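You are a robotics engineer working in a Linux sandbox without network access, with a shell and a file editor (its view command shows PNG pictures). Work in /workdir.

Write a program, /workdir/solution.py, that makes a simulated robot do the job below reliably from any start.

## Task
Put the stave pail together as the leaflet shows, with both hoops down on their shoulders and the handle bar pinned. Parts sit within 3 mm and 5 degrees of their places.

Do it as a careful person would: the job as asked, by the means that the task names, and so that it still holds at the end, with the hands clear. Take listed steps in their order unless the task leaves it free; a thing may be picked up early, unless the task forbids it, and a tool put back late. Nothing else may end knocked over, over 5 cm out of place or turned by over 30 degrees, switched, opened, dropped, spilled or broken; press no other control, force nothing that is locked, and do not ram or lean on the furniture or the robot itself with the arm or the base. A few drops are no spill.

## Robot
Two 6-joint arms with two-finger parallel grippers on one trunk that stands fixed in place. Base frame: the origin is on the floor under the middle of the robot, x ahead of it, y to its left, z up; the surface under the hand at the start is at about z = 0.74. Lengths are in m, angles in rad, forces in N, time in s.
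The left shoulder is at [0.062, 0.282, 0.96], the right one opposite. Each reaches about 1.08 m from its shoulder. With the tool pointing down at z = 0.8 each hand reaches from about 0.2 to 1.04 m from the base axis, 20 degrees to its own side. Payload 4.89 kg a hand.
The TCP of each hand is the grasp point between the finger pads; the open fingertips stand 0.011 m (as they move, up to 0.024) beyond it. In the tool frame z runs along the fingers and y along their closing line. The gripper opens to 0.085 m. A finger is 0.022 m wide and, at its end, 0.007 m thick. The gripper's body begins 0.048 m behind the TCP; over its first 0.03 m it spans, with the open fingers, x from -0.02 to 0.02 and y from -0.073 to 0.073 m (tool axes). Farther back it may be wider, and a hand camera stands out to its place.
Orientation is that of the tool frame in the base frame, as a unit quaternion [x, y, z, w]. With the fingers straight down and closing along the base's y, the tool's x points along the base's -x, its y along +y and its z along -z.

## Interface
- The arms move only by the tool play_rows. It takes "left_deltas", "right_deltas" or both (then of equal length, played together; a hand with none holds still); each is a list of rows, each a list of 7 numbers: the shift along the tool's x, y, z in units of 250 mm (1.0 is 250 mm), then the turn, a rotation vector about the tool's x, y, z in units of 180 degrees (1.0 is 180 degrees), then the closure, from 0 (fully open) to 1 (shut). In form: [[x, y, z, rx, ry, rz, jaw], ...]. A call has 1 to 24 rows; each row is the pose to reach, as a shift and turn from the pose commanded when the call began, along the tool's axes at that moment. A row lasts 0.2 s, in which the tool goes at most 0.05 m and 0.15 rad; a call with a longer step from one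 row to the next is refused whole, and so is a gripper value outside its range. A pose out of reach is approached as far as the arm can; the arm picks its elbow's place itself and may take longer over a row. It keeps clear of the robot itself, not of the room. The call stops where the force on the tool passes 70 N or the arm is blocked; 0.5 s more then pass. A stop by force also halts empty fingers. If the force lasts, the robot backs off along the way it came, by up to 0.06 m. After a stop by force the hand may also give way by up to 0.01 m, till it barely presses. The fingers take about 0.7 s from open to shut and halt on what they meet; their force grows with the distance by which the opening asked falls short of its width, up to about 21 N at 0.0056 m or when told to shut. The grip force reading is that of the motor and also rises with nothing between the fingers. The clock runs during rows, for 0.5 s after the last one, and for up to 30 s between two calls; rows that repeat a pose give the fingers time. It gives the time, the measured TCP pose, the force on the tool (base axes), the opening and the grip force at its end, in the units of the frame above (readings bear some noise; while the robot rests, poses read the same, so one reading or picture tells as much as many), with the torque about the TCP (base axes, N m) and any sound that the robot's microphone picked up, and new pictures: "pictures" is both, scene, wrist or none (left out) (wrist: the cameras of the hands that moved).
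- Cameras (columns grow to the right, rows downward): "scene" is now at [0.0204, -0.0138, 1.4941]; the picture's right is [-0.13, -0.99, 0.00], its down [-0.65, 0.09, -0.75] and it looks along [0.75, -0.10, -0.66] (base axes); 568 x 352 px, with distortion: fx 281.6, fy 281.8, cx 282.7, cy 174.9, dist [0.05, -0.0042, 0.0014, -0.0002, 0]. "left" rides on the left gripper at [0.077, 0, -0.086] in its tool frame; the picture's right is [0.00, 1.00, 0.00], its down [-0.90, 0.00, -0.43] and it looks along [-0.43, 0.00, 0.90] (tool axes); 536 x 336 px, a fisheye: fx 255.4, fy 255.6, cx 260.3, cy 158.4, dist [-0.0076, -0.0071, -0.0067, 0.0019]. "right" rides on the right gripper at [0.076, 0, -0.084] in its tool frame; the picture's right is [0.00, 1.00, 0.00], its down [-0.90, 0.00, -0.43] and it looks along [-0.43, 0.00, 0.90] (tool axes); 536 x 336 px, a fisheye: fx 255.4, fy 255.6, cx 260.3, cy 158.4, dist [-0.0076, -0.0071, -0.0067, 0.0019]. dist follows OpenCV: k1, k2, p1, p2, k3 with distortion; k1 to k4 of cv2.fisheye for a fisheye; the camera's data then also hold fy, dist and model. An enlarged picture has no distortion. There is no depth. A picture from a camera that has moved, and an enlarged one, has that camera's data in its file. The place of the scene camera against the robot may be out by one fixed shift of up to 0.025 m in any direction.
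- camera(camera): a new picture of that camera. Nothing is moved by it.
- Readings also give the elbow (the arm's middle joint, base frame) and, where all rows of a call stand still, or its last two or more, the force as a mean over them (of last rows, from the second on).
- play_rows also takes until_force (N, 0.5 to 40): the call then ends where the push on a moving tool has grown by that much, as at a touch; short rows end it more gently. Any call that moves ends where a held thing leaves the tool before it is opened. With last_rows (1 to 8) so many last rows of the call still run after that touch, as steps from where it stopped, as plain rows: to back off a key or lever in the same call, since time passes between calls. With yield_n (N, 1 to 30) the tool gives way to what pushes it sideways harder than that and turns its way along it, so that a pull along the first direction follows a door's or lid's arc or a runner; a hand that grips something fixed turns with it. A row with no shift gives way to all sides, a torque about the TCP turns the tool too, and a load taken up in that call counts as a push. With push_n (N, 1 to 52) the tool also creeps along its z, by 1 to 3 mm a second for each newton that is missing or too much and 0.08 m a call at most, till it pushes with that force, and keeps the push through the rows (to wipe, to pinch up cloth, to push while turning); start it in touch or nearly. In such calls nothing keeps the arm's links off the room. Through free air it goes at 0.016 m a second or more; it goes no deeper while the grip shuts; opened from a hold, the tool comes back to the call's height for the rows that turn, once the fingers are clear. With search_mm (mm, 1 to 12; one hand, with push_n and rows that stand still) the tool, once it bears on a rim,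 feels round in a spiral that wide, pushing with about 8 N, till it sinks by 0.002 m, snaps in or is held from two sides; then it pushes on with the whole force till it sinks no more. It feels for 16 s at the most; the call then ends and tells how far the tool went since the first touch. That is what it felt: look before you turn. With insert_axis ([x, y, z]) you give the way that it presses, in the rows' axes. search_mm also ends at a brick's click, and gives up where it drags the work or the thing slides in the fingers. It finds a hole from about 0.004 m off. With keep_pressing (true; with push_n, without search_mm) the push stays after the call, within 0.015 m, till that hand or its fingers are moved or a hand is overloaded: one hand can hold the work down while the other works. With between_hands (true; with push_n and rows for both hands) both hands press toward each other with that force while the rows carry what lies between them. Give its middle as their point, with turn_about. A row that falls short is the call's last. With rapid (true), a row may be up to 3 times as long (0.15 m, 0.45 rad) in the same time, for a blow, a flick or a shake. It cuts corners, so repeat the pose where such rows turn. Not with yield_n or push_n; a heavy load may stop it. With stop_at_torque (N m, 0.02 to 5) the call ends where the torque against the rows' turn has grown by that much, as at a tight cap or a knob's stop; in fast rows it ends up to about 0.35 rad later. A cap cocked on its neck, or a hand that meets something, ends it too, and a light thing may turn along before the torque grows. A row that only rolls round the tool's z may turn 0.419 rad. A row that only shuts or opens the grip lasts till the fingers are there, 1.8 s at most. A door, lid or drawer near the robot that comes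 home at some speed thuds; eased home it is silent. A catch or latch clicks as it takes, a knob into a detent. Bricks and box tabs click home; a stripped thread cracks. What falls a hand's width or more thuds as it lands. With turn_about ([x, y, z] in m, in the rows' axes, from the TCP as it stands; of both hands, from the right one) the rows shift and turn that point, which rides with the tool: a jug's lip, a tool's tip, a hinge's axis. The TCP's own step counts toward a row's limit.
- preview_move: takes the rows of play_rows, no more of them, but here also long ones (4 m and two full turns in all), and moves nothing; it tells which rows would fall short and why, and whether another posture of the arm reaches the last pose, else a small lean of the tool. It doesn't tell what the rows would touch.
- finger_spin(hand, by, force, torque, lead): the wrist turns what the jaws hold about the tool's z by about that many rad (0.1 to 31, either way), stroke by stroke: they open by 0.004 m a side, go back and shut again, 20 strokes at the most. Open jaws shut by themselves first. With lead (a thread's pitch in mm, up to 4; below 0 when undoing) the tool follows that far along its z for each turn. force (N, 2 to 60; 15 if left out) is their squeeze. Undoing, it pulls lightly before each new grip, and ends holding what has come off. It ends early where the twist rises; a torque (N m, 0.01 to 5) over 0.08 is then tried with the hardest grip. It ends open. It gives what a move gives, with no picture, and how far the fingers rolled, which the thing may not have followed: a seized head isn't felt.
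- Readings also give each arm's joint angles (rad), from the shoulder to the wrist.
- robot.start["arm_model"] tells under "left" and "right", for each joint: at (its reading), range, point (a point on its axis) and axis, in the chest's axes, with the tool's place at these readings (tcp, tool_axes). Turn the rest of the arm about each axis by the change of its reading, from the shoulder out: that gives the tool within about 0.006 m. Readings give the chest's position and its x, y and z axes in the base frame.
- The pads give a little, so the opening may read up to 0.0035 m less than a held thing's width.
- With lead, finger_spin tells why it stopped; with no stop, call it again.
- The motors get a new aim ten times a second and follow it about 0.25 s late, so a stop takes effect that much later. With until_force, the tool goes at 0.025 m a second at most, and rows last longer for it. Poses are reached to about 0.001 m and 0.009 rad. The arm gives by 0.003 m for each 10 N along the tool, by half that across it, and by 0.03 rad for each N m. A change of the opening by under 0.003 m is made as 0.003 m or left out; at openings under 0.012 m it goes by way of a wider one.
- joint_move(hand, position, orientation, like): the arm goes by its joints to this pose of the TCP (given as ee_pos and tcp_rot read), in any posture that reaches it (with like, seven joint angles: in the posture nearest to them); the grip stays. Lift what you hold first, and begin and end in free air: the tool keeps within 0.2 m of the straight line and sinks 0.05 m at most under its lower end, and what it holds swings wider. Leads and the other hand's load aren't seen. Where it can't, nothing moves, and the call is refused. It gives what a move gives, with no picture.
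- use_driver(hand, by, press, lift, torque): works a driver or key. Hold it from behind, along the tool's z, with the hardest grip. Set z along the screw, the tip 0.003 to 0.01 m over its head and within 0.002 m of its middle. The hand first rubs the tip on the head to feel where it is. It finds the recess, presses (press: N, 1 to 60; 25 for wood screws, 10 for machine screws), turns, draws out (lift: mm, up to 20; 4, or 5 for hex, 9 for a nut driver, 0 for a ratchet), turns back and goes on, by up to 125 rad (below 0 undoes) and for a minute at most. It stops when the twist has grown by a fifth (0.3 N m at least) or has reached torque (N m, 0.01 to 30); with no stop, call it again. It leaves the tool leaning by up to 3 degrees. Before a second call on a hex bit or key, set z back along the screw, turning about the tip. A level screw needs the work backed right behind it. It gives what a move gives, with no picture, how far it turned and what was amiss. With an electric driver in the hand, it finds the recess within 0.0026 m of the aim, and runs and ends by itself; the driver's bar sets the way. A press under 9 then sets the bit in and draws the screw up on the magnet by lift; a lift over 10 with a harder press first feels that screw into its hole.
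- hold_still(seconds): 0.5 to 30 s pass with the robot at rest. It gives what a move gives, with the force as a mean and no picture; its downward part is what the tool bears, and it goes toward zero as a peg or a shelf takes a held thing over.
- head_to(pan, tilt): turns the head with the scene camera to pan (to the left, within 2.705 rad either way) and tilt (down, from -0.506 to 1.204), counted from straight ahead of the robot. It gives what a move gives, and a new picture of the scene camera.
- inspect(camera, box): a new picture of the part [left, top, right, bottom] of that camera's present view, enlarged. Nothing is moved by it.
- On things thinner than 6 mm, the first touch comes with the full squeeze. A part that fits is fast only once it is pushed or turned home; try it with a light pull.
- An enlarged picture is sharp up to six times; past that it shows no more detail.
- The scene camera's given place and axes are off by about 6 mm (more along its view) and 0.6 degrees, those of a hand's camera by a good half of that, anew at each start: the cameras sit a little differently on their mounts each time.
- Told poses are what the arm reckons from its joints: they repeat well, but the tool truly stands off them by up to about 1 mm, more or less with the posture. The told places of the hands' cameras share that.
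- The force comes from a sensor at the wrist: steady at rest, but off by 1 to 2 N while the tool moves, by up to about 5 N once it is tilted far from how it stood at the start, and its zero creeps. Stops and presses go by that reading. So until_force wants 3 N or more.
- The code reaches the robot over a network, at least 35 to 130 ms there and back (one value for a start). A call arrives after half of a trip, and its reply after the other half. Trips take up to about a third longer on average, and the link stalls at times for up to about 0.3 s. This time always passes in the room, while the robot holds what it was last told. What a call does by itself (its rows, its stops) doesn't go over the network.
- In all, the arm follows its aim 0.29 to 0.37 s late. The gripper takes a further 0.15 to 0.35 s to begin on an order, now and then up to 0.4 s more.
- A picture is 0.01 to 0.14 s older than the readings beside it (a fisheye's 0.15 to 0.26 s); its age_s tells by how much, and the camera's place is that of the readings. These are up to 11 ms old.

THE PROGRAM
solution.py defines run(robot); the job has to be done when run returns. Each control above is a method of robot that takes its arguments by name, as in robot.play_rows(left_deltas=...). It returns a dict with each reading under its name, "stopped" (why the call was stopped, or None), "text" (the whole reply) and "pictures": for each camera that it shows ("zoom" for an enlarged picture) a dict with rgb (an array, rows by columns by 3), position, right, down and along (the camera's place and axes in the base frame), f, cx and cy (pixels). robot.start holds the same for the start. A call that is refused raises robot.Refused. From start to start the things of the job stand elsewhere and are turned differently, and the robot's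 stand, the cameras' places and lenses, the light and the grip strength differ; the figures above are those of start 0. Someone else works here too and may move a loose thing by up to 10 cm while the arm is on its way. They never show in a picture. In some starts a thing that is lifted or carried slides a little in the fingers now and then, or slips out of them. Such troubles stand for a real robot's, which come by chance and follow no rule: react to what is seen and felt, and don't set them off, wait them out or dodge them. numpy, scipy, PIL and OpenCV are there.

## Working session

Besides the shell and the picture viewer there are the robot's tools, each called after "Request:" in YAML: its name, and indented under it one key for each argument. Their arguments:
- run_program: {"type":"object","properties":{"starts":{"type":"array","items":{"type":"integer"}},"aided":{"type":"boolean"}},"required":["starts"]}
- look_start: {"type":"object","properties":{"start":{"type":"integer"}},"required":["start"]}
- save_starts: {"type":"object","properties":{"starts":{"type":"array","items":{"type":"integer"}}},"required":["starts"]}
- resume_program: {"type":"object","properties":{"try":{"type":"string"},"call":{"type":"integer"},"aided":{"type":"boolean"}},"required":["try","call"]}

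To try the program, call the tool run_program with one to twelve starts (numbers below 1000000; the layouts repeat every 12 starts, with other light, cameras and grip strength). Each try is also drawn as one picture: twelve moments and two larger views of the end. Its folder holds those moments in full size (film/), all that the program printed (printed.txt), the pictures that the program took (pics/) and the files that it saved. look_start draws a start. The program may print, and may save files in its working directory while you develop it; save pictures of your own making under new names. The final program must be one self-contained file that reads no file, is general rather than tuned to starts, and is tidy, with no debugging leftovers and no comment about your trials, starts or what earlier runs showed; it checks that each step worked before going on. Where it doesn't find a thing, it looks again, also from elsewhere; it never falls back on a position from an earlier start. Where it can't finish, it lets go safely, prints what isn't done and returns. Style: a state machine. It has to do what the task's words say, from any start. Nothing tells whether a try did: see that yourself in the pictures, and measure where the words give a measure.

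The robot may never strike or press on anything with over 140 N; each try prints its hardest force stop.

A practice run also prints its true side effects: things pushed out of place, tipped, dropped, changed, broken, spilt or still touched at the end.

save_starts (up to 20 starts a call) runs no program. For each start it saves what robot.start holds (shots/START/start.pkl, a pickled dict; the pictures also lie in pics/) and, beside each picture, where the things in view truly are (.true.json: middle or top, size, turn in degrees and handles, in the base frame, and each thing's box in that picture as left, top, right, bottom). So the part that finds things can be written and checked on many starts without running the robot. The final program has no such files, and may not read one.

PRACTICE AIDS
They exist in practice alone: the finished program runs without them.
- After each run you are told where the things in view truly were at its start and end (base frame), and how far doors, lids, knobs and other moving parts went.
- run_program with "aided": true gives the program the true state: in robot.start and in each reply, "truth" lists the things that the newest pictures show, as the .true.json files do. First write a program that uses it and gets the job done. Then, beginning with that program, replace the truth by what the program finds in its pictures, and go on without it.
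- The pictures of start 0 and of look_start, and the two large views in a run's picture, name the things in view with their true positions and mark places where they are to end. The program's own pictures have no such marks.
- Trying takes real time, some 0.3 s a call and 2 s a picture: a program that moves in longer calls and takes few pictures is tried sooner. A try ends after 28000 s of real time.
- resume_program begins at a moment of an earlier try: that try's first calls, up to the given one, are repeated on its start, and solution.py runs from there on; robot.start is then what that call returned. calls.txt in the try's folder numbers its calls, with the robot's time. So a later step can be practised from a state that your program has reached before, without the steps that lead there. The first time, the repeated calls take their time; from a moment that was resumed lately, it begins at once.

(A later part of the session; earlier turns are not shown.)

Request:
run_program:
  starts: [7]
  aided: true

```text
start 7: the program ran to its end; ended at 1 s after 11 calls; force stops 0; side effects: none; picture: runs/002_start7/film.png
truly, at the start (base frame, m): pail bottom middle [0.813, 0.014, 0.754], turned -41.0 degrees; short stave middle [0.812, -0.254, 0.809], turned 94.0 degrees; short stave middle [0.978, -0.249, 0.8], turned 76.0 degrees; short stave middle [1.045, -0.251, 0.8], turned -103.0 degrees; long stave middle [0.873, -0.411, 0.746], turned 113.0 degrees; short stave middle [0.649, -0.113, 0.8], turned 58.0 degrees; short stave middle [0.822, -0.371, 0.8], turned 43.0 degrees; short stave middle [0.99, 0.3, 0.8], turned 10.0 degrees; short stave middle [0.91, 0.195, 0.8], turned 50.0 degrees; short stave middle [0.794, 0.19, 0.809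], turned -32.0 degrees; long stave middle [0.872, 0.268, 0.756], turned 178.0 degrees; short stave middle [0.803, 0.304, 0.809], turned 154.0 degrees; short stave middle [0.764, 0.44, 0.8], turned 2.0 degrees; wide hoop middle [0.599, 0.307, 0.752], turned 138.0 degrees; narrow hoop middle [0.65, -0.307, 0.747], turned 96.0 degrees; handle bar middle [0.569, 0.04, 0.747], turned 75.0 degrees
truly, at the end (base frame, m): pail bottom middle [0.813, 0.014, 0.754], turned -41.0 degrees; short stave middle [0.812, -0.254, 0.809], turned 94.0 degrees; short stave middle [0.978, -0.249, 0.8], turned 76.0 degrees; short stave middle [1.045, -0.251, 0.8], turned -103.0 degrees; long stave middle [0.873, -0.411, 0.746], turned 113.0 degrees; short stave middle [0.649, -0.113, 0.8], turned 58.0 degrees; short stave middle [0.822, -0.371, 0.8], turned 43.0 degrees; short stave middle [0.99, 0.3, 0.8], turned 10.0 degrees; short stave middle [0.91, 0.195, 0.8], turned 50.0 degrees; short stave middle [0.794, 0.19, 0.809], turned -32.0 degrees; long stave middle [0.872, 0.268, 0.756], turned 178.0 degrees; short stave middle [0.803, 0.304, 0.809], turned 154.0 degrees; short stave middle [0.764, 0.44, 0.8], turned 2.0 degrees; wide hoop middle [0.599, 0.307, 0.752], turned 138.0 degrees; narrow hoop middle [0.65, -0.307, 0.747], turned 96.0 degrees; handle bar middle [0.569, 0.04, 0.747], turned 75.0 degrees
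351, 568, 3)}
7.10 times; it has an f, cx and cy of its own
{'position': array([0.0166, 0.0084, 1.4869]), 'right': array([ 0.0816, -0.9967,  0.    ]), 'down': array([-0.7064, -0.0579, -0.7054]), 'along': array([ 0.7031,  0.0576, -0.7088]), 'f': 2044.2, 'cx': -32.3, 'cy': 879.4, 'age_s': 0.029, 'rgb': (351, 568, 3)}
7.06 times; it has an f, cx and cy of its own
{'position': array([0.0166, 0.0084, 1.4869]), 'right': array([ 0.0816, -0.9967,  0.    ]), 'down': array([-0.7064, -0.0579, -0.7054]), 'along': array([ 0.7031,  0.0576, -0.7088]), 'f': 2031.2, 'cx': 369.8, 'cy': 631.6, 'age_s': 0.039, 'rgb': (351, 568, 3)}
7.06 times; it has an f, cx and cy of its own
{'position': array([0.0167, 0.0084, 1.4869]), 'right': array([ 0.0816, -0.9967,  0.    ]), 'down': array([-0.7064, -0.0579, -0.7054]), 'along': array([ 0.7031,  0.0576, -0.7088]), 'f': 2031.2, 'cx': 4.0, 'cy': 610.4, 'age_s': 0.029, 'rgb': (351, 568, 3)}
6.39 times; it has an f, cx and cy of its own
{'position': array([0.0167, 0.0084, 1.4869]), 'right': array([ 0.0816, -0.9967,  0.    ]), 'down': array([-0.7064, -0.0579, -0.7054]), 'along': array([ 0.7031,  0.0576, -0.7088]), 'f': 1838.3, 'cx': 189.7, 'cy': 286.3, 'age_s': 0.028, 'rgb': (351, 568, 3)}
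5.99 times; it has an f, cx and cy of its own
{'position': array([0.0167, 0.0084, 1.4869]), 'right': array([ 0.0816, -0.9967,  0.    ]), 'down': array([-0.7064, -0.0578, -0.7054]), 'along': array([ 0.7031,  0.0576, -0.7088]), 'f': 1724.3, 'cx': 195.6, 'cy': 1.8, 'age_s': 0.052, 'rgb': (351, 568, 3)}
4.40 times; it has an f, cx and cy of its own
{'position': array([0.0167, 0.0084, 1.4869]), 'right': array([ 0.0816, -0.9967,  0.    ]), 'down': array([-0.7064, -0.0579, -0.7054]), 'along': array([ 0.7031,  0.0576, -0.7088]), 'f': 1267.5, 'cx': 492.8, 'cy': 328.7, 'age_s': 0.038, 'rgb': (351, 568, 3)}
6.18 times; it has an f, cx and cy of its own
{'position': array([0.0167, 0.0084, 1.4869]), 'right': array([ 0.0816, -0.9967,  0.    ]), 'down': array([-0.7064, -0.0579, -0.7054]), 'along': array([ 0.7031,  0.0576, -0.7088]), 'f': 1779.4, 'cx': 776.2, 'cy': 61.0, 'age_s': 0.028, 'rgb': (351, 568, 3)}
6.42 times; it has an f, cx and cy of its own
{'position': array([0.0167, 0.0084, 1.4869]), 'right': array([ 0.0816, -0.9967,  0.    ]), 'down': array([-0.7064, -0.0578, -0.7054]), 'along': array([ 0.7031,  0.0576, -0.7088]), 'f': 1849.0, 'cx': -423.9, 'cy': 31.4, 'age_s': 0.028, 'rgb': (351, 568, 3)}
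taken
dict_keys(['stopped', 'text', 'taken', 'truth', 'pictures'])
```

```bash
cd /workdir; ls -R runs/002_start7; cat runs/002_start7/calls.txt; head -c 2500 runs/002_start7/printed.txt
```

```text
runs/002_start7:
bar.png
bottom.png
calls.txt
film
film.png
hoopl.png
hoopr.png
leaf.png
leaf_a.png
leaf_b.png
leaf_c.png
leaf_d.png
pics
printed.txt
rackl.png
solution.py

runs/002_start7/film:
00_0s.png
01_0s.png
02_0s.png
03_0s.png
04_0s.png
05_0s.png
06_1s.png
07_1s.png
08_1s.png
09_1s.png
10_1s.png
11_1s.png

runs/002_start7/pics:
000_left.json
000_left.png
000_right.json
000_right.png
000_scene.json
000_scene.png
001_zoom.json
001_zoom.png
002_zoom.json
002_zoom.png
003_zoom.json
003_zoom.png
004_zoom.json
004_zoom.png
005_zoom.json
005_zoom.png
006_zoom.json
006_zoom.png
007_zoom.json
007_zoom.png
008_zoom.json
008_zoom.png
009_zoom.json
009_zoom.png
010_zoom.json
010_zoom.png
011_left.json
011_left.png
1 0.1 s inspect
2 0.2 s inspect
3 0.3 s inspect
4 0.4 s inspect
5 0.5 s inspect
6 0.6 s inspect
7 0.7 s inspect
8 0.8 s inspect
9 0.9 s inspect
10 1.0 s inspect
11 1.1 s camera
[{'name': 'pail bottom', 'centre': [0.813, 0.014, 0.754], 'size': [0.168, 0.168, 0.028], 'yaw': -41.0, 'tilt': 0, 'foot_top_z': [0.74, 0.768]}, {'name': 'short stave', 'centre': [0.812, -0.254, 0.809], 'size': [0.041, 0.016, 0.12], 'yaw': 94.0, 'tilt': 0, 'foot_top_z': [0.749, 0.869]}, {'name': 'short stave', 'centre': [0.978, -0.249, 0.8], 'size': [0.041, 0.016, 0.12], 'yaw': 76.0, 'tilt': 0, 'foot_top_z': [0.74, 0.86]}, {'name': 'short stave', 'centre': [1.045, -0.251, 0.8], 'size': [0.041, 0.016, 0.12], 'yaw': -103.0, 'tilt': 0, 'foot_top_z': [0.74, 0.86]}, {'name': 'long stave', 'centre': [0.873, -0.411, 0.746], 'size': [0.041, 0.016, 0.178], 'yaw': 113.0, 'tilt': 92, 'foot_top_z': [0.733,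 0.759]}, {'name': 'short stave', 'centre': [0.649, -0.113, 0.8], 'size': [0.041, 0.016, 0.12], 'yaw': 58.0, 'tilt': 0, 'foot_top_z': [0.74, 0.86]}, {'name': 'short stave', 'centre': [0.822, -0.371, 0.8], 'size': [0.041, 0.016, 0.12], 'yaw': 43.0, 'tilt': 0, 'foot_top_z': [0.74, 0.86]}, {'name': 'short stave', 'centre': [0.99, 0.3, 0.8], 'size': [0.041, 0.016, 0.12], 'yaw': 10.0, 'tilt': 0, 'foot_top_z': [0.74, 0.86]}, {'name': 'short stave', 'centre': [0.91, 0.195, 0.8], 'size': [0.041, 0.016, 0.12], 'yaw': 50.0, 'tilt': 0, 'foot_top_z': [0.74, 0.86]}, {'name': 'short stave', 'centre': [0.794, 0.19, 0.809], 'size': [0.041, 0.016, 0.12], 'yaw': -32.0, 'tilt': 0, 'foot_top_z': [0.749, 0.869]}, {'name': 'long stave', 'centre': [0.872, 0.268, 0.756], 'size': [0.041, 0.016, 0.178], 'yaw': 178.0, 'tilt': 90, 'foot_top_z': [0.738, 0.775]}, {'name': 'short stave', 'centre': [0.803, 0.304, 0.809], 'size': [0.041, 0.016, 0.12], 'yaw': 154.0, 'tilt': 0, 'foot_top_z': [0.749, 0.869]}, {'name': 'short stave', 'centre': [0.764, 0.44, 0.8], 'size': [0.041, 0.016, 0.12], 'yaw': 2.0, 'tilt': 0, 'foot_top_z': [0.74, 0.86]}, {'name': 'wide hoop', 'centre': [0.599, 0.307, 0.752], 'size': [0.161, 0.161, 0.024], 'yaw': 138.0, 'tilt': 0, 'foot_top_z': [0.74, 0.764]}, {'name': 'narrow hoop', 'centre': [0.65, -0.307, 0.747], 'size': [0.156, 0.156, 0.015], 'yaw': 96.0, 'tilt': 0, 'foot_top_z': [0.74, 0.755]}, {'name': 'handle bar', 'centre': [0.569, 0.04, 0.747], 'size': [0.194, 0.03, 0.014], 'yaw': 75.0, 'tilt': 0, 'foot_top_z': [0.74, 0.754]}]
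3.55 times; it has an f, cx and cy of its own
{'position': array([0.0166, 0.0084, 1.4869]), 'right': array([ 0.0816, -0.9967,  0.    ]), 'down': array([-0.7064, -0.0578, -0.7054]), 'along': array([ 0.7031,  0.0576, -0.7088]), 'f': 1021.3, 'cx': 223.0,
```

View /workdir/runs/002_start7/film.png

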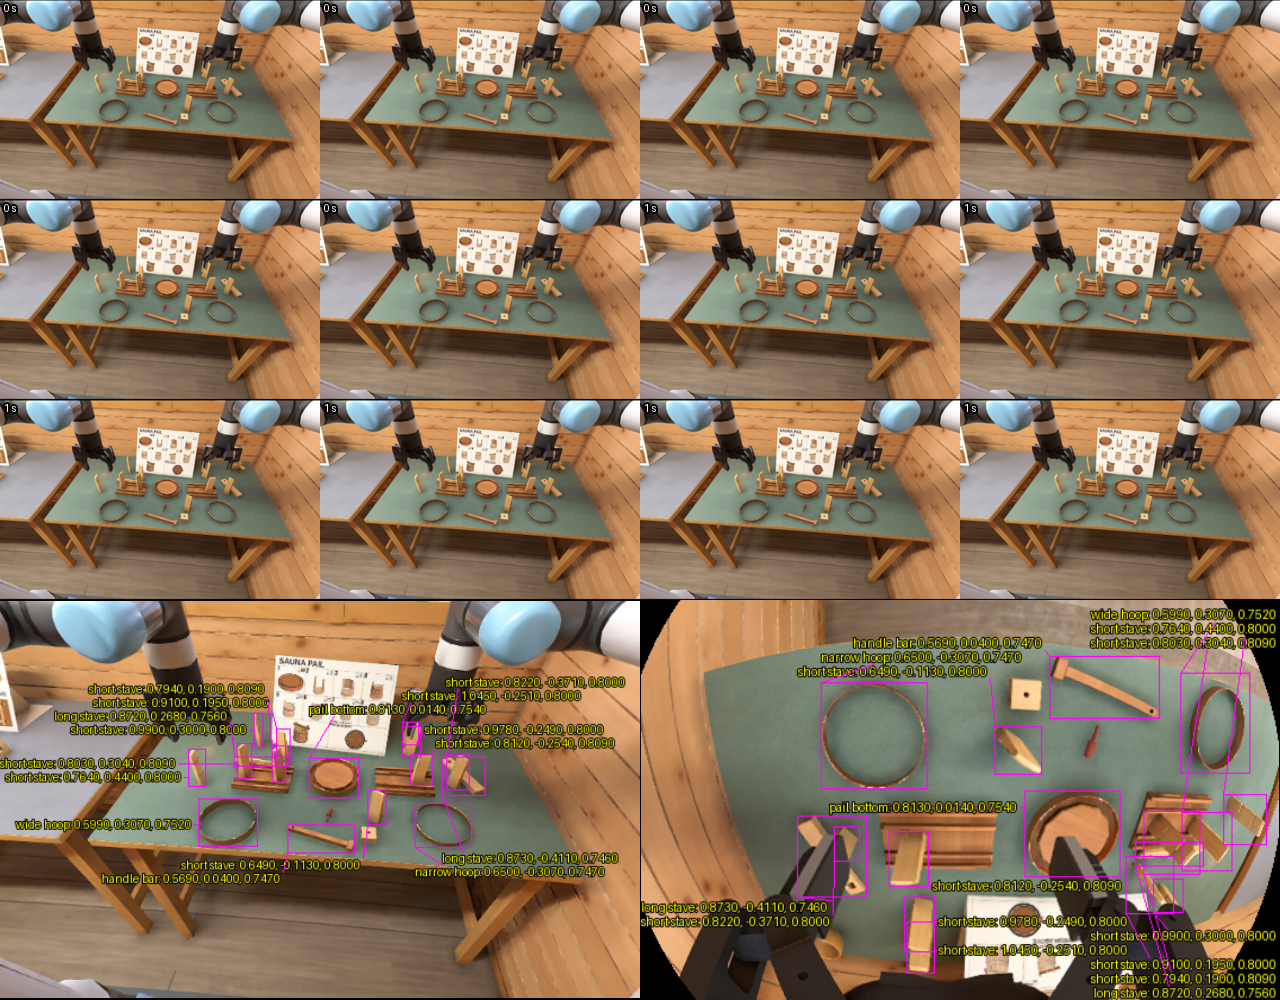

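```bash
cd /workdir; python3 -c "
import cv2,numpy as np
d='runs/002_start7/'
def g(n): return cv2.resize(cv2.imread(d+n+'.png'),(852,527),interpolation=cv2.INTER_CUBIC)
cv2.imwrite('v/a.png',np.vstack([np.hstack([g('leaf_a'),g('leaf_b')]),np.hstack([g('leaf_c'),g('leaf_d')])]))
cv2.imwrite('v/b.png',np.vstack([np.hstack([g('bottom'),g('bar')]),np.hstack([g('rackl'),g('hoopl')])]))
"
```

```text
(no output)
```

View /workdir/v/a.png

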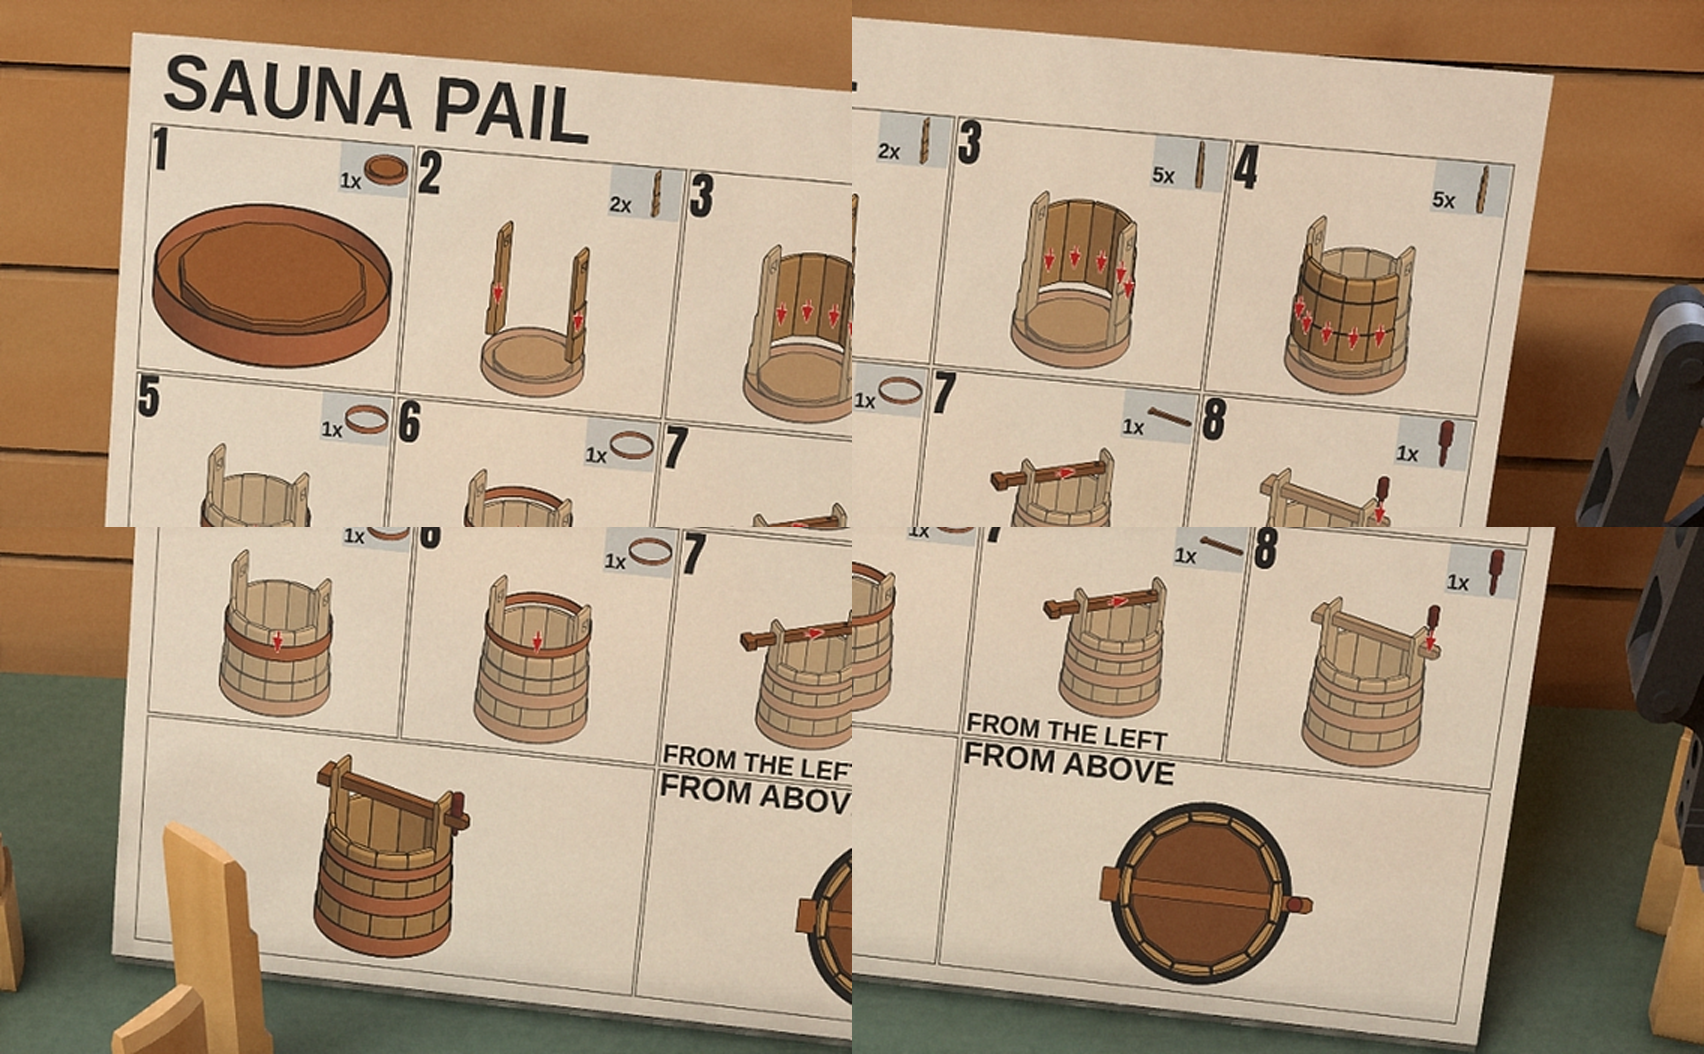

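View /workdir/v/b.png

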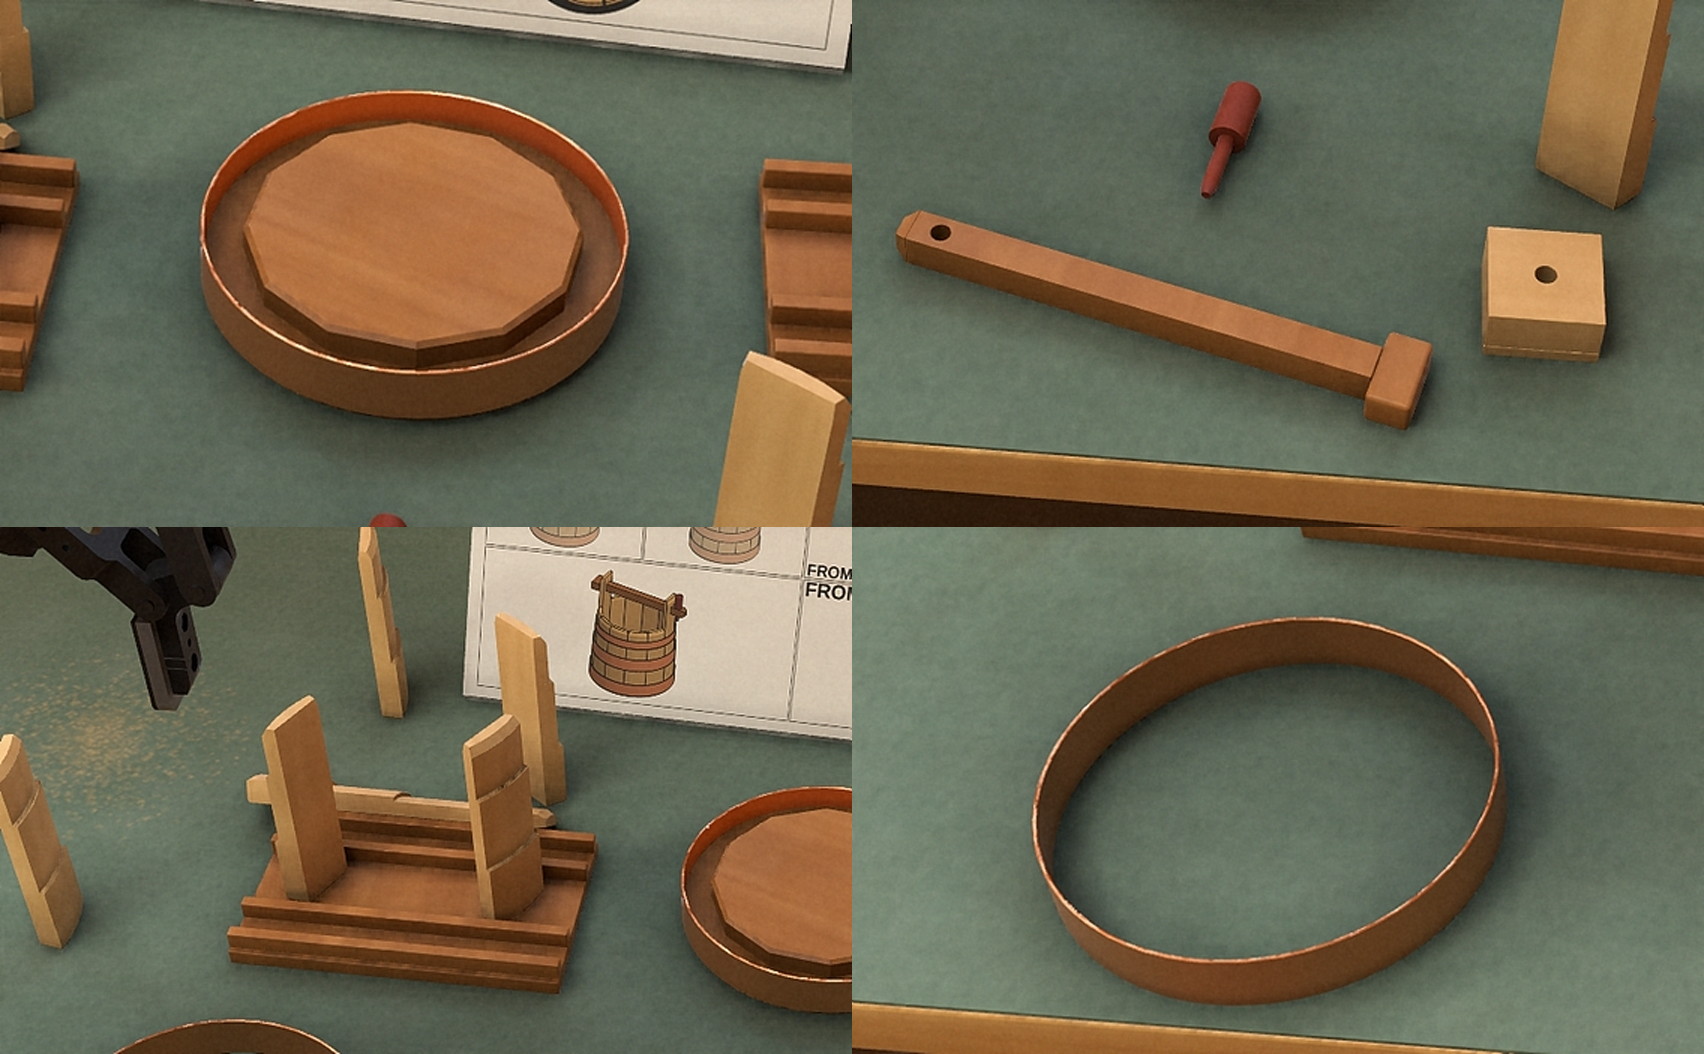

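Request:
look_start:
  start: 6

```text
clock: 0.0
left_ee_pos: [0.5287, 0.2789, 1.0067]
left_tcp_rot: [0.0, 1.0, -0.001, -0.001]
left_force: [0.0, 0.0, 0.0]
left_torque: [0.0, 0.0, 0.0]
left_gripper_width: 0.0851
left_gripper_force: 0.1
left_joint angles: [0.014, 0.009, 0.0, 1.916, 1.923, 1.569, 0.014]
left_elbow: [0.0628, 0.413, 1.385]
right_ee_pos: [0.586, -0.2552, 0.9907]
right_tcp_rot: [-0.001, 1.0, 0.0, 0.0]
right_force: [0.0, 0.0, 0.0]
right_torque: [0.0, 0.0, 0.0]
right_gripper_width: 0.0851
right_gripper_force: 0.0
right_joint angles: [0.058, 0.168, 0.0, 1.785, 1.953, 1.571, 0.056]
right_elbow: [0.1312, -0.4089, 1.3789]
chest position: [-0.0001, 0.0001, 0.9598]
chest axes: [[1.0, -0.0002, 0.0], [0.0002, 1.0, 0.0], [0.0, 0.0, 1.0]]
head pan, tilt: [0.031, 0.812]
pictures: runs/003_start6/pics/000_scene.png, runs/003_start6/pics/000_right.png, runs/003_start6/pics/000_left.png
```

```bash
cd /workdir; python3 -c "
import cv2,numpy as np
d='runs/003_start6/pics/'
def g(n): return cv2.resize(cv2.imread(d+n+'.png'),(1136,704),interpolation=cv2.INTER_CUBIC)
cv2.imwrite('v/a.png',np.vstack([g('000_scene'),g('000_left')]))
"
```

```text
(no output)
```

View /workdir/v/a.png

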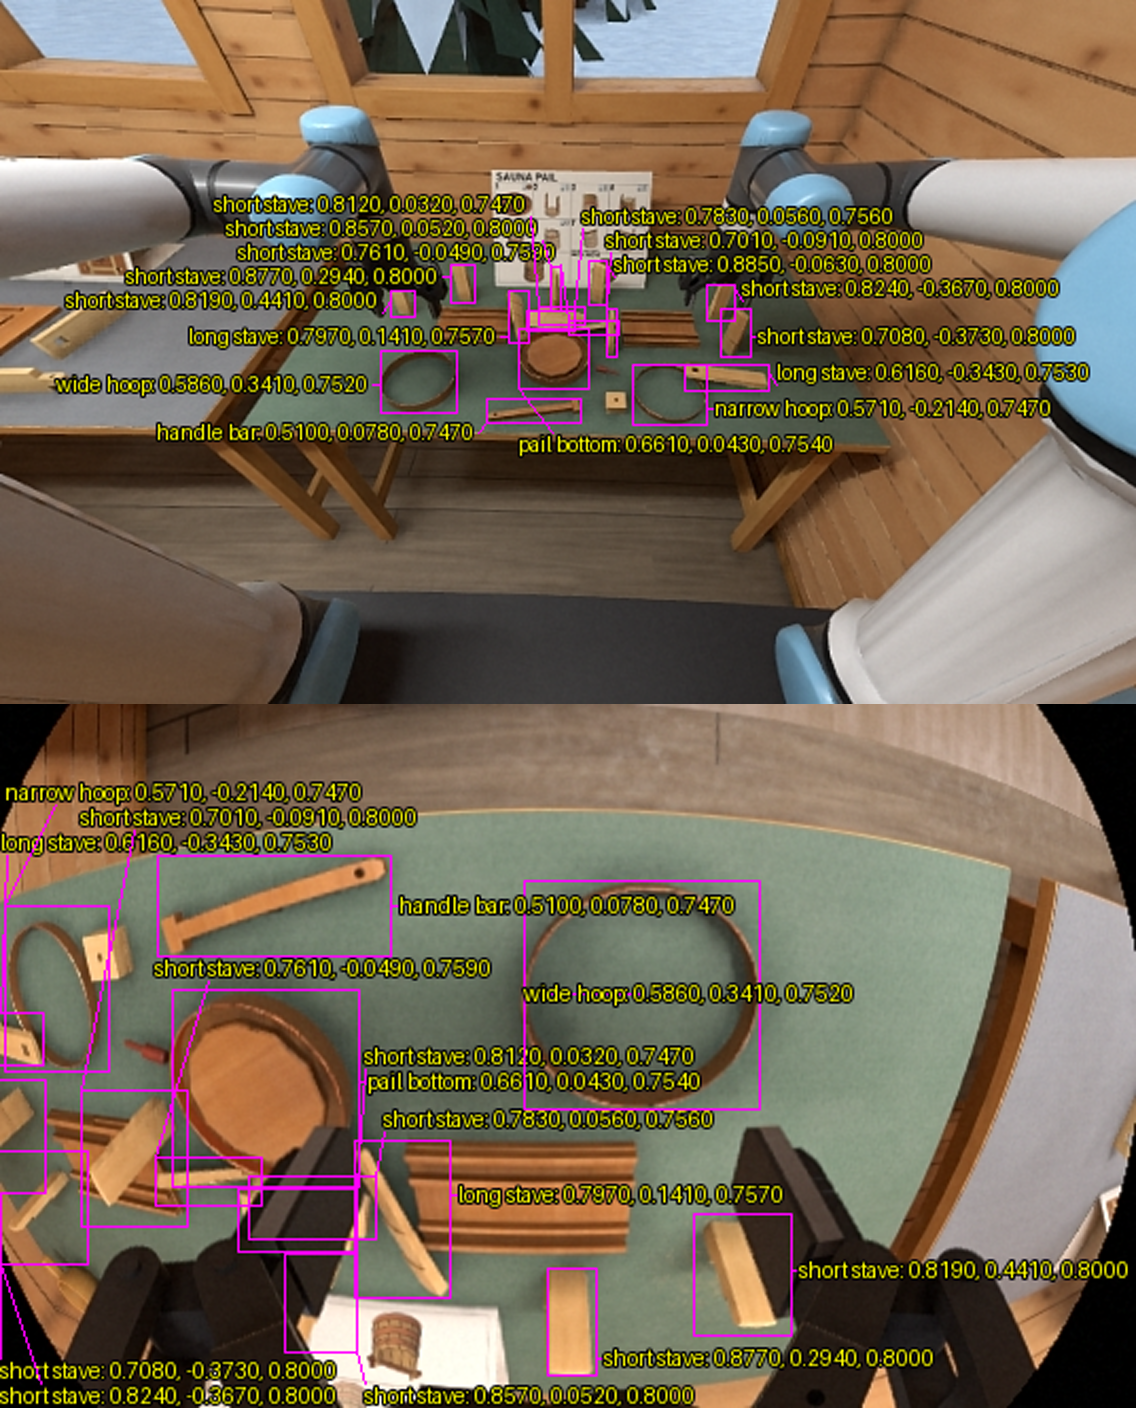

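```bash
mkdir -p /workdir/src /workdir/dev; cd /workdir
cat > src/a_geom.py <<'EOF'
import math

import cv2
import numpy as np
from scipy import ndimage, optimize
from scipy.spatial import cKDTree
from scipy.spatial.transform import Rotation

# ---------------------------------------------------------------- geometry

EX, EY, EZ = np.eye(3)
DOWN = np.diag([-1.0, 1.0, -1.0])


def unit(v):
    v = np.asarray(v, float)
    return v / (np.linalg.norm(v, axis=-1, keepdims=True) + 1e-12)


def rot(vec):
    return cv2.Rodrigues(np.asarray(vec, float).reshape(3, 1))[0]


def rotvec(R):
    return Rotation.from_matrix(R).as_rotvec()


def pose(p=(0, 0, 0), R=None):
    T = np.eye(4)
    T[:3, 3] = p
    if R is not None:
        T[:3, :3] = R
    return T


def inv(T):
    return pose(-T[:3, :3].T @ T[:3, 3], T[:3, :3].T)


def apply(T, pts):
    return pts @ T[:3, :3].T + T[:3, 3]


def shifted(T, d):
    return pose(T[:3, 3] + d, T[:3, :3])


def nudged(T, d):
    """T moved by the twist d (shift, then rotation vector) in its own axes."""
    return T @ pose(d[:3], rot(d[3:]))


def twist(A, B):
    D = inv(A) @ B
    return np.r_[D[:3, 3], rotvec(D[:3, :3])]


def gap(A, B):
    d = twist(A, B)
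    return np.linalg.norm(d[:3]), np.linalg.norm(d[3:])


def between(A, B, t):
    return nudged(A, twist(A, B) * t)


def frame(z, x):
    z = unit(z)
    x = unit(x - z * (x @ z))
    return np.column_stack([x, np.cross(z, x), z])


def heading(a):
    return np.array([math.cos(a), math.sin(a), 0.0])


def yaw_of(T):
    return math.atan2(T[1, 0], T[0, 0])


def tilt_of(T):
    return math.acos(np.clip(T[2, 2], -1, 1))


def wrap(a, period=2 * math.pi):
    return (a + period / 2) % period - period / 2


def axis_turns(axis, angles):
    return Rotation.from_rotvec(np.outer(angles, axis)).as_matrix()


# -------------------------------------------------------------- kinematics

class Kinematics:
    """Closed-form model of one arm; the right arm is the left one's mirror image."""

    JOINTS = [0, 1, 3, 4, 5, 6]

    def __init__(self, model, chest):
        point = np.array(model["point"])[self.JOINTS]
        axis = np.array(model["axis"])[self.JOINTS]
        side = axis[1]
        flat = lambda v: np.linalg.norm(v - side * (v @ side))
        self.chest = chest
        self.sign = math.copysign(1.0, point[0, 1])
        self.mirror = np.array([1.0, self.sign, 1.0])
        self.base = np.r_[point[0, :2], point[1, 2]] * self.mirror
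        self.upper = flat(point[2] - point[1])
        self.fore = flat(point[3] - point[2])
        self.offset = abs((point[4] - point[0]) @ side)
        self.knuckle = (point[5] - point[4]) @ axis[4] * self.sign
        self.hand = abs((np.array(model["tcp"]) - point[4]) @ axis[5])
        self.limits = np.array(model["range"])[self.JOINTS]

    def forward(self, q):
        """Tool poses and link points (shoulder, elbow, three wrist joints) for rows of joint angles."""
        q = np.atleast_2d(q)
        swing = axis_turns(EZ, -q[:, 0])
        ex, ey = swing[:, :, 0], swing[:, :, 1]
        up = lambda a: ex * np.sin(a)[:, None] + EZ * np.cos(a)[:, None]
        pitch = q[:, 1] + q[:, 2] - q[:, 3]
        R = swing @ axis_turns(EY, pitch) @ axis_turns(EX, q[:, 4] - math.pi / 2) @ axis_turns(EZ, q[:, 5]) @ DOWN
        elbow = self.base + self.upper * up(q[:, 1])
        wrist1 = elbow + self.fore * up(q[:, 1] + q[:, 2])
        wrist2 = wrist1 - self.offset * ey
        wrist3 = wrist2 + self.knuckle * up(pitch + math.pi / 2)
        T = np.tile(np.eye(4), (len(q), 1, 1))
        T[:, :3, 3] = (wrist3 + self.hand * R[:, :, 2]) * self.mirror
        T[:, :3, :3] = R * np.outer(self.mirror, self.mirror)
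        links = np.stack([np.broadcast_to(self.base, elbow.shape), elbow, wrist1, wrist2, wrist3], 1)
        return self.chest @ T, apply(self.chest, links * self.mirror)

    def inverse(self, T):
        """Joint angles for tool poses, and for each whether it is comfortably within reach."""
        T = inv(self.chest) @ np.reshape(T, (-1, 4, 4))
        R = T[:, :3, :3] * np.outer(self.mirror, self.mirror)
        w = T[:, :3, 3] * self.mirror - self.hand * R[:, :, 2] - self.base
        rho = np.maximum(np.hypot(w[:, 0], w[:, 1]), self.offset + 1e-6)
        psi = np.arctan2(w[:, 1], w[:, 0]) + np.arcsin(self.offset / rho)
        local = axis_turns(EZ, -psi) @ R
        z = local[:, :, 2]
        q5 = np.arccos(np.clip(-z[:, 1], -1, 1))
        pitch = np.arctan2(-z[:, 0], -z[:, 2])
        roll = axis_turns(EX, math.pi / 2 - q5) @ axis_turns(EY, -pitch) @ local @ DOWN
        out = np.sqrt(rho ** 2 - self.offset ** 2) - self.knuckle * np.cos(pitch)
        up = w[:, 2] + self.knuckle * np.sin(pitch)
        bend = (out ** 2 + up ** 2 - self.upper ** 2 - self.fore ** 2) / (2 * self.upper * self.fore)
        q3 = np.arccos(np.clip(bend, -1, 1))
        q2 = np.arctan2(out, up) - np.arctan2(self.fore * np.sin(q3), self.upper + self.fore * np.cos(q3))
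        q = np.column_stack([-psi, q2, q3, q2 + q3 - pitch, q5, np.arctan2(roll[:, 1, 0], roll[:, 0, 0])])
        ok = np.all((q > self.limits[:, 0] + 0.06) & (q < self.limits[:, 1] - 0.06), 1)
        return q, ok & (q3 > 0.25) & (np.sin(q5) > 0.3)
EOF
cat > dev/explore_lib.py <<'EOF'
import sys, time, pickle
sys.path.insert(0,'/workdir/src')
from a_geom import *
class X:
    def __init__(s, robot):
        s.r=robot; st=robot.start; s.st=dict(st); s.log=[]; s.t0=time.time()
        am=st.get('arm_model') or pickle.load(open('/workdir/shots/0/start.pkl','rb'))['arm_model']
        ch=pose(st['chest position'], np.array(st['chest axes']).T)
        s.k={h:Kinematics(am[h],ch) for h in ('left','right')}
        s.jaw={h:(0.0 if st[h+'_gripper_width']>0.08 else 1.0) for h in ('left','right')}
        s.truth=st.get('truth')
    def T(s,h): return pose(s.st[h+'_ee_pos'], Rotation.from_quat(s.st[h+'_tcp_rot']).as_matrix())
    def q(s,h): return np.array(s.st[h+'_joint angles'])[Kinematics.JOINTS]
    def upd(s,r):
        s.st.update({k:v for k,v in r.items() if k!='pictures'}); s.last=r
        if r.get('stopped'): print('STOPPED',r['stopped'])
        return r
    def play(s,h,poses,jaw=None,hold=1,**kw):
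        if jaw is not None: s.jaw[h]=jaw
        poses=list(poses)+[poses[-1]]*hold
        while poses:
            T=s.T(h); rows=[]
            for P in poses[:24]:
                d=twist(T,P); rows.append([*(d[:3]/0.25),*(d[3:]/math.pi),s.jaw[h]])
            poses=poses[24:]
            r=s.upd(s.r.play_rows(**{h+'_deltas':[[float(v) for v in x] for x in rows]},**kw))
            if r.get('stopped'): break
        return r
    def line(s,h,G,step=0.04,**kw):
        T=s.T(h); a,b=gap(T,G); n=max(1,int(math.ceil(max(a/step,b/0.13))))
        return s.play(h,[between(T,G,(i+1)/n) for i in range(n)],**kw)
    def go(s,h,G,**kw):
        q1,ok=s.k[h].inverse(G); q0=s.k[h].inverse(s.T(h))[0][0]
        if not ok[0]: print('not ok',h,G[:3,3],q1)
        n=2
        while True:
            P=s.k[h].forward(np.linspace(q0,q1[0],n+1))[0]
            g=np.array([gap(P[i],P[i+1]) for i in range(n)]).max(0)
            if g[0]<0.045 and g[1]<0.135: break
            n+=1
        return s.play(h,list(P[1:]),**kw)
    def grip(s,h,w):
        j=float(np.clip(1-w/0.085,0,1)); s.jaw[h]=j
        return s.upd(s.r.play_rows(**{h+'_deltas':[[0,0,0,0,0,0,j]]*2}))
    def pic(s,cam,tag='',box=None):
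        r=s.r.camera(camera=cam) if box is None else s.r.inspect(camera=cam,box=[int(b) for b in box])
        p=dict(list(r['pictures'].values())[0]); p['cam']=cam; p['tag']=tag; p['truth']=r.get('truth')
        p['state']={k:v for k,v in s.st.items() if k.startswith(('left','right','clock'))}
        s.log.append(p); s.truth=r.get('truth'); return p
    def save(s): pickle.dump(s.log,open('log.pkl','wb')); print('real time',time.time()-s.t0)
    def show(s,h,tag=''): print(tag,s.st['clock'],s.st[h+'_ee_pos'],s.st[h+'_tcp_rot'],'F',s.st[h+'_force'],'M',s.st[h+'_torque'],'w',s.st[h+'_gripper_width'],s.st[h+'_gripper_force'])
    def look(s,h,target,dist,az,el,roll=0.0):
        """camera at azimuth az, angle el from the vertical; target on the tool's z direction from the camera + 10 deg"""
        d=-(heading(az)*math.sin(el)+EZ*math.cos(el))
        R=frame(d,heading(az+roll)+EZ*0.0)@rot(EY*0.17)
        return pose(np.array(target)-d*dist-R@np.array([0.077,0,-0.086]),R)
def px(p,X):
    c=np.array([p['right'],p['down'],p['along']])@(np.array(X)-p['position'])
    if p.get('model')=='fisheye':
        r=np.hypot(c[0],c[1]); t=math.atan2(r,c[2]); return p['cx']+p['f']*t*c[0]/r, p['cy']+p['f']*t*c[1]/r
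    return p['cx']+p['f']*c[0]/c[2], p['cy']+p['f']*c[1]/c[2]
EOF
python3 - <<'EOF'
import sys,pickle; sys.path.insert(0,'/workdir/src')
from a_geom import *
for i in [0,1,2,5]:
    st=pickle.load(open(f'/workdir/shots/{i}/start.pkl','rb'))
    ch=pose(st['chest position'], np.array(st['chest axes']).T)
    for h in ('left','right'):
        k=Kinematics(st['arm_model'][h],ch)
        q=np.array(st[h+'_joint angles'])[k.JOINTS]
        T=k.forward(q)[0][0]; Tm=pose(st[h+'_ee_pos'], Rotation.from_quat(st[h+'_tcp_rot']).as_matrix())
        print(h,np.round([k.upper,k.fore,k.offset,k.knuckle,k.hand],4),np.round(twist(T,Tm),4),np.round(k.inverse(Tm)[0][0]-q,4), st['chest position'])
        p=st['pictures'][h]; C=pose(p['position'],np.array([p['right'],p['down'],p['along']]).T)
        print(np.round((inv(Tm)@C)[:3].T.ravel(),3),p['f'],p['cx'],p['cy'],p['rgb'].shape)
EOF
cat > solution.py <<'EOF'
import sys,os
sys.path.insert(0,'/workdir/dev')
from explore_lib import *
def run(robot):
    print(os.getcwd(), os.cpu_count())
    x=X(robot); tr=x.truth
    t=time.time()
    b=[a for a in tr if a['name']=='pail bottom'][0]['centre']
    def zoomat(h,P,tag,half):
        p=x.pic(h,tag); u,v=px(p,P)
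        x.pic(h,tag+'_z',[max(0,u-half*1.6),max(0,v-half),u+half*1.6,v+half])
    x.go('right',pose([0.5,-0.4,1.1],DOWN)); print(x.last['text'],time.time()-t)
    for az,el in [(3.14,0.0),(3.14,0.5),(2.0,0.45),(1.2,0.3),(4.4,0.25)]:
        t=time.time(); x.go('left',x.look('left',b,0.32,az,el)); x.show('left',time.time()-t)
        t=time.time(); zoomat('left',b,'bottom',80); print('pics',time.time()-t)
    x.save()
EOF
```

```text
left [0.425  0.392  0.134  0.1    0.2421] [ 0.0005  0.0002  0.0006 -0.0008  0.0019  0.    ] [-0.0001  0.0001  0.0011 -0.0008  0.0008 -0.0001] [-0.0, -0.0002, 0.9602]
[ 0.001  1.     0.002 -0.902  0.002 -0.432 -0.432 -0.001  0.902  0.076
 -0.    -0.086] 255.4 260.3 158.4 (336, 536, 3)
right [0.425 0.392 0.134 0.1   0.242] [-0.0003 -0.0001  0.0002  0.0014 -0.0003 -0.    ] [ 0.0004  0.0008 -0.0002  0.0006  0.0014  0.0004] [-0.0, -0.0002, 0.9602]
[-0.001  1.    -0.001 -0.902 -0.001 -0.432 -0.432  0.001  0.902  0.076
 -0.    -0.084] 255.4 260.3 158.4 (336, 536, 3)
left [0.425  0.3919 0.134  0.1001 0.242 ] [-0.0002  0.0002 -0.0002  0.0001 -0.001  -0.0012] [-0.0003 -0.0002 -0.0001  0.0007 -0.0002  0.0009] [-0.0001, -0.0, 0.96]
[ 0.     1.     0.    -0.903  0.001 -0.43  -0.43   0.     0.903  0.077
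 -0.    -0.085] 255.4 260.3 158.4 (336, 536, 3)
right [0.425  0.3919 0.134  0.1    0.2421] [-0.0008 -0.0002 -0.0003 -0.0007 -0.0019 -0.0002] [-0.0009  0.0002 -0.0003  0.0019 -0.0002 -0.0011] [-0.0001, -0.0, 0.96]
[ 0.001  1.     0.    -0.903  0.001 -0.429 -0.429  0.     0.903  0.076
  0.001 -0.086] 255.4 260.3 158.4 (336, 536, 3)
left [0.425  0.3919 0.134  0.0999 0.2421] [-0.0001  0.0003  0.0008  0.0006  0.0019 -0.0012] [-0.0005  0.0016 -0.0005 -0.0009 -0.0002  0.0007] [-0.0, 0.0001, 0.9601]
[-0.001  1.    -0.002 -0.902 -0.002 -0.431 -0.431  0.001  0.902  0.077
 -0.001 -0.086] 255.4 260.3 158.4 (336, 536, 3)
right [0.425 0.392 0.134 0.1   0.242] [ 0.0002 -0.0006 -0.0002 -0.0002  0.     -0.0002] [-0.0009 -0.0011  0.001  -0.0001 -0.0002 -0.0011] [-0.0, 0.0001, 0.9601]
[-0.001  1.    -0.001 -0.902 -0.001 -0.431 -0.431  0.001  0.902  0.077
  0.001 -0.086] 255.4 260.3 158.4 (336, 536, 3)
left [0.425  0.3921 0.134  0.1    0.242 ] [-0.0003 -0.0004 -0.0007  0.0002 -0.002  -0.0002] [ 0.0004 -0.0007 -0.0002  0.0011 -0.0004  0.0006] [-0.0001, 0.0001, 0.96]
[-0.001  1.     0.002 -0.903 -0.    -0.43  -0.43  -0.002  0.903  0.076
 -0.    -0.085] 255.4 260.3 158.4 (336, 536, 3)
right [0.425  0.392  0.134  0.1001 0.242 ] [ 0.0002 -0.0001 -0.     -0.0002  0.     -0.0002] [-0.0001 -0.0005  0.0004 -0.0001 -0.0002 -0.0003] [-0.0001, 0.0001, 0.96]
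[-0.     1.     0.001 -0.903  0.    -0.43  -0.43  -0.001  0.903  0.078
  0.    -0.086] 255.4 260.3 158.4 (336, 536, 3)
```

Request:
run_program:
  starts: [10]
  aided: true

```text
start 10: the program ran to its end; ended at 19 s after 17 calls; force stops 0; side effects: none; picture: runs/004_start10/film.png
truly, at the start (base frame, m): pail bottom middle [0.689, 0.017, 0.754], turned -92.0 degrees; short stave middle [0.515, -0.171, 0.8], turned 173.0 degrees; short stave middle [0.846, -0.074, 0.8], turned 134.0 degrees; short stave middle [0.626, -0.144, 0.8], turned -139.0 degrees; long stave middle [0.891, -0.195, 0.755], turned -139.0 degrees; short stave middle [0.878, -0.003, 0.8], turned -44.0 degrees; short stave middle [0.831, -0.351, 0.8], turned -1.0 degrees; short stave middle [0.908, 0.351, 0.8], turned 24.0 degrees; short stave middle [0.858, 0.421, 0.8], turned 76.0 degrees; short stave middle [0.883, 0.294, 0.8], turned -20.0 degrees; long stave middle [0.874, 0.073, 0.829], turned 54.0 degrees; short stave middle [0.875, 0.186, 0.8], turned -102.0 degrees; short stave middle [0.813, 0.122, 0.8], turned 8.0 degrees; wide hoop middle [0.579, 0.304, 0.752], turned -4.0 degrees; narrow hoop middle [0.578, -0.296, 0.747], turned 176.0 degrees; handle bar middle [0.527, 0.04, 0.747], turned -112.0 degrees
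truly, at the end (base frame, m): pail bottom middle [0.689, 0.017, 0.754], turned -92.0 degrees; short stave middle [0.515, -0.171, 0.8], turned 173.0 degrees; short stave middle [0.846, -0.074, 0.8], turned 134.0 degrees; short stave middle [0.626, -0.144, 0.8], turned -139.0 degrees; long stave middle [0.891, -0.195, 0.755], turned -139.0 degrees; short stave middle [0.878, -0.003, 0.8], turned -44.0 degrees; short stave middle [0.831, -0.351, 0.8], turned -1.0 degrees; short stave middle [0.908, 0.351, 0.8], turned 24.0 degrees; short stave middle [0.858, 0.421, 0.8], turned 76.0 degrees; short stave middle [0.883, 0.294, 0.8], turned -20.0 degrees; long stave middle [0.874, 0.073, 0.829], turned 54.0 degrees; short stave middle [0.875, 0.186, 0.8], turned -102.0 degrees; short stave middle [0.813, 0.122, 0.8], turned 8.0 degrees; wide hoop middle [0.579, 0.304, 0.752], turned -4.0 degrees; narrow hoop middle [0.578, -0.296, 0.747], turned 176.0 degrees; handle bar middle [0.527, 0.04, 0.747], turned -112.0 degrees
/workdir/runs/004_start10 2
clock: 2.3
left_ee_pos: [0.5719, 0.2713, 1.0304]
left_tcp_rot: [0.0, 1.0, 0.0, 0.001]
left_force: [-0.1, 0.0, 0.4]
left_torque: [0.01, -0.02, 0.01]
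left_gripper_width: 0.0851
left_gripper_force: 0.0
left_joint angles: [0.028, 0.093, 0.0, 1.765, 1.859, 1.571, 0.03]
left_elbow: [0.0991, 0.4121, 1.3831]
right_ee_pos: [0.4999, -0.3995, 1.1002]
right_tcp_rot: [0.0, 1.0, 0.0, 0.0]
right_force: [-0.1, 0.7, 0.6]
right_torque: [-0.11, 0.0, 0.0]
right_gripper_width: 0.0851
right_gripper_force: 0.1
right_joint angles: [-0.262, -0.168, 0.0, 1.833, 1.665, 1.571, -0.262]
right_elbow: [-0.007, -0.395, 1.3791]
right joints allow a turn about the tool's z of: [3.316, -2.793]
chest position: [0.0001, 0.0001, 0.96]
chest axes: [[1.0, -0.0001, 0.0], [0.0001, 1.0, 0.0], [0.0, 0.0, 1.0]]
head pan, tilt: [-0.033, 0.806] 1.2208731174468994
1.3279542922973633 4.8 [0.7501, 0.0171, 0.9761] [-0.001, 0.996, -0.001, -0.085] F [-0.4, -1.1, -0.3] M [0.14, -0.03, -0.03] w 0.0851 0.0
pics 1.255117654800415
1.044196605682373 6.8 [0.6359, 0.0173, 0.9788] [0.001, 0.986, 0.0, 0.165] F [-0.6, -0.7, 0.0] M [0.09, -0.06, 0.04] w 0.0851 0.1
pics 1.1154303550720215
1.3880856037139893 9.7 [0.6721, 0.0547, 0.9809] [0.536, 0.832, -0.076, 0.117] F [0.2, -1.1, -0.7] M [0.13, 0.06, 0.02] w 0.0851 0.1
pics 1.1567389965057373
1.319589376449585 12.2 [0.692, 0.0235, 0.9842] [0.824, 0.563, -0.053, 0.036] F [0.0, -0.7, -0.4] M [0.09, 0.03, 0.0] w 0.0851 0.1
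pics 1.290255069732666
3.84560489654541 18.9 [0.6908, 0.0211, 0.9843] [-0.587, 0.808, 0.024, 0.032] F [-0.5, -0.4, -0.1] M [0.04, -0.06, -0.01] w 0.0851 0.1
pics 1.294288158416748
real time 16.27013921737671
```

```bash
cd /workdir; cat > dev/sheet.py <<'EOF'
import sys,pickle,cv2,numpy as np
def sheet(ims,out,cols=3,scale=1.0,labels=None):
    h=max(i.shape[0] for i in ims); w=max(i.shape[1] for i in ims); T=[]
    for n,i in enumerate(ims):
        c=np.zeros((h,w,3),np.uint8); c[:i.shape[0],:i.shape[1]]=i
        if scale!=1: c=cv2.resize(c,None,fx=scale,fy=scale,interpolation=cv2.INTER_CUBIC if scale>1 else cv2.INTER_AREA)
        if labels: cv2.putText(c,str(labels[n]),(3,14),0,0.5,(255,255,0),1)
        T.append(c)
    while len(T)%cols: T.append(T[0]*0)
    cv2.imwrite(out,np.vstack([np.hstack(T[j:j+cols]) for j in range(0,len(T),cols)])[:,:,::-1])
if __name__=='__main__':
    L=pickle.load(open(sys.argv[1]+'/log.pkl','rb'))
    idx=eval(sys.argv[2]) if len(sys.argv)>2 else range(len(L))
    sheet([L[i]['rgb'] for i in idx],'/workdir/v/a.png',int(sys.argv[3]) if len(sys.argv)>3 else 3,float(sys.argv[4]) if len(sys.argv)>4 else 1,[f"{i} {L[i].get('tag','')}" for i in idx])
EOF
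python3 dev/sheet.py runs/004_start10 "[0,1,2,3,4,5]" 2 1.3
```

```text
(no output)
```

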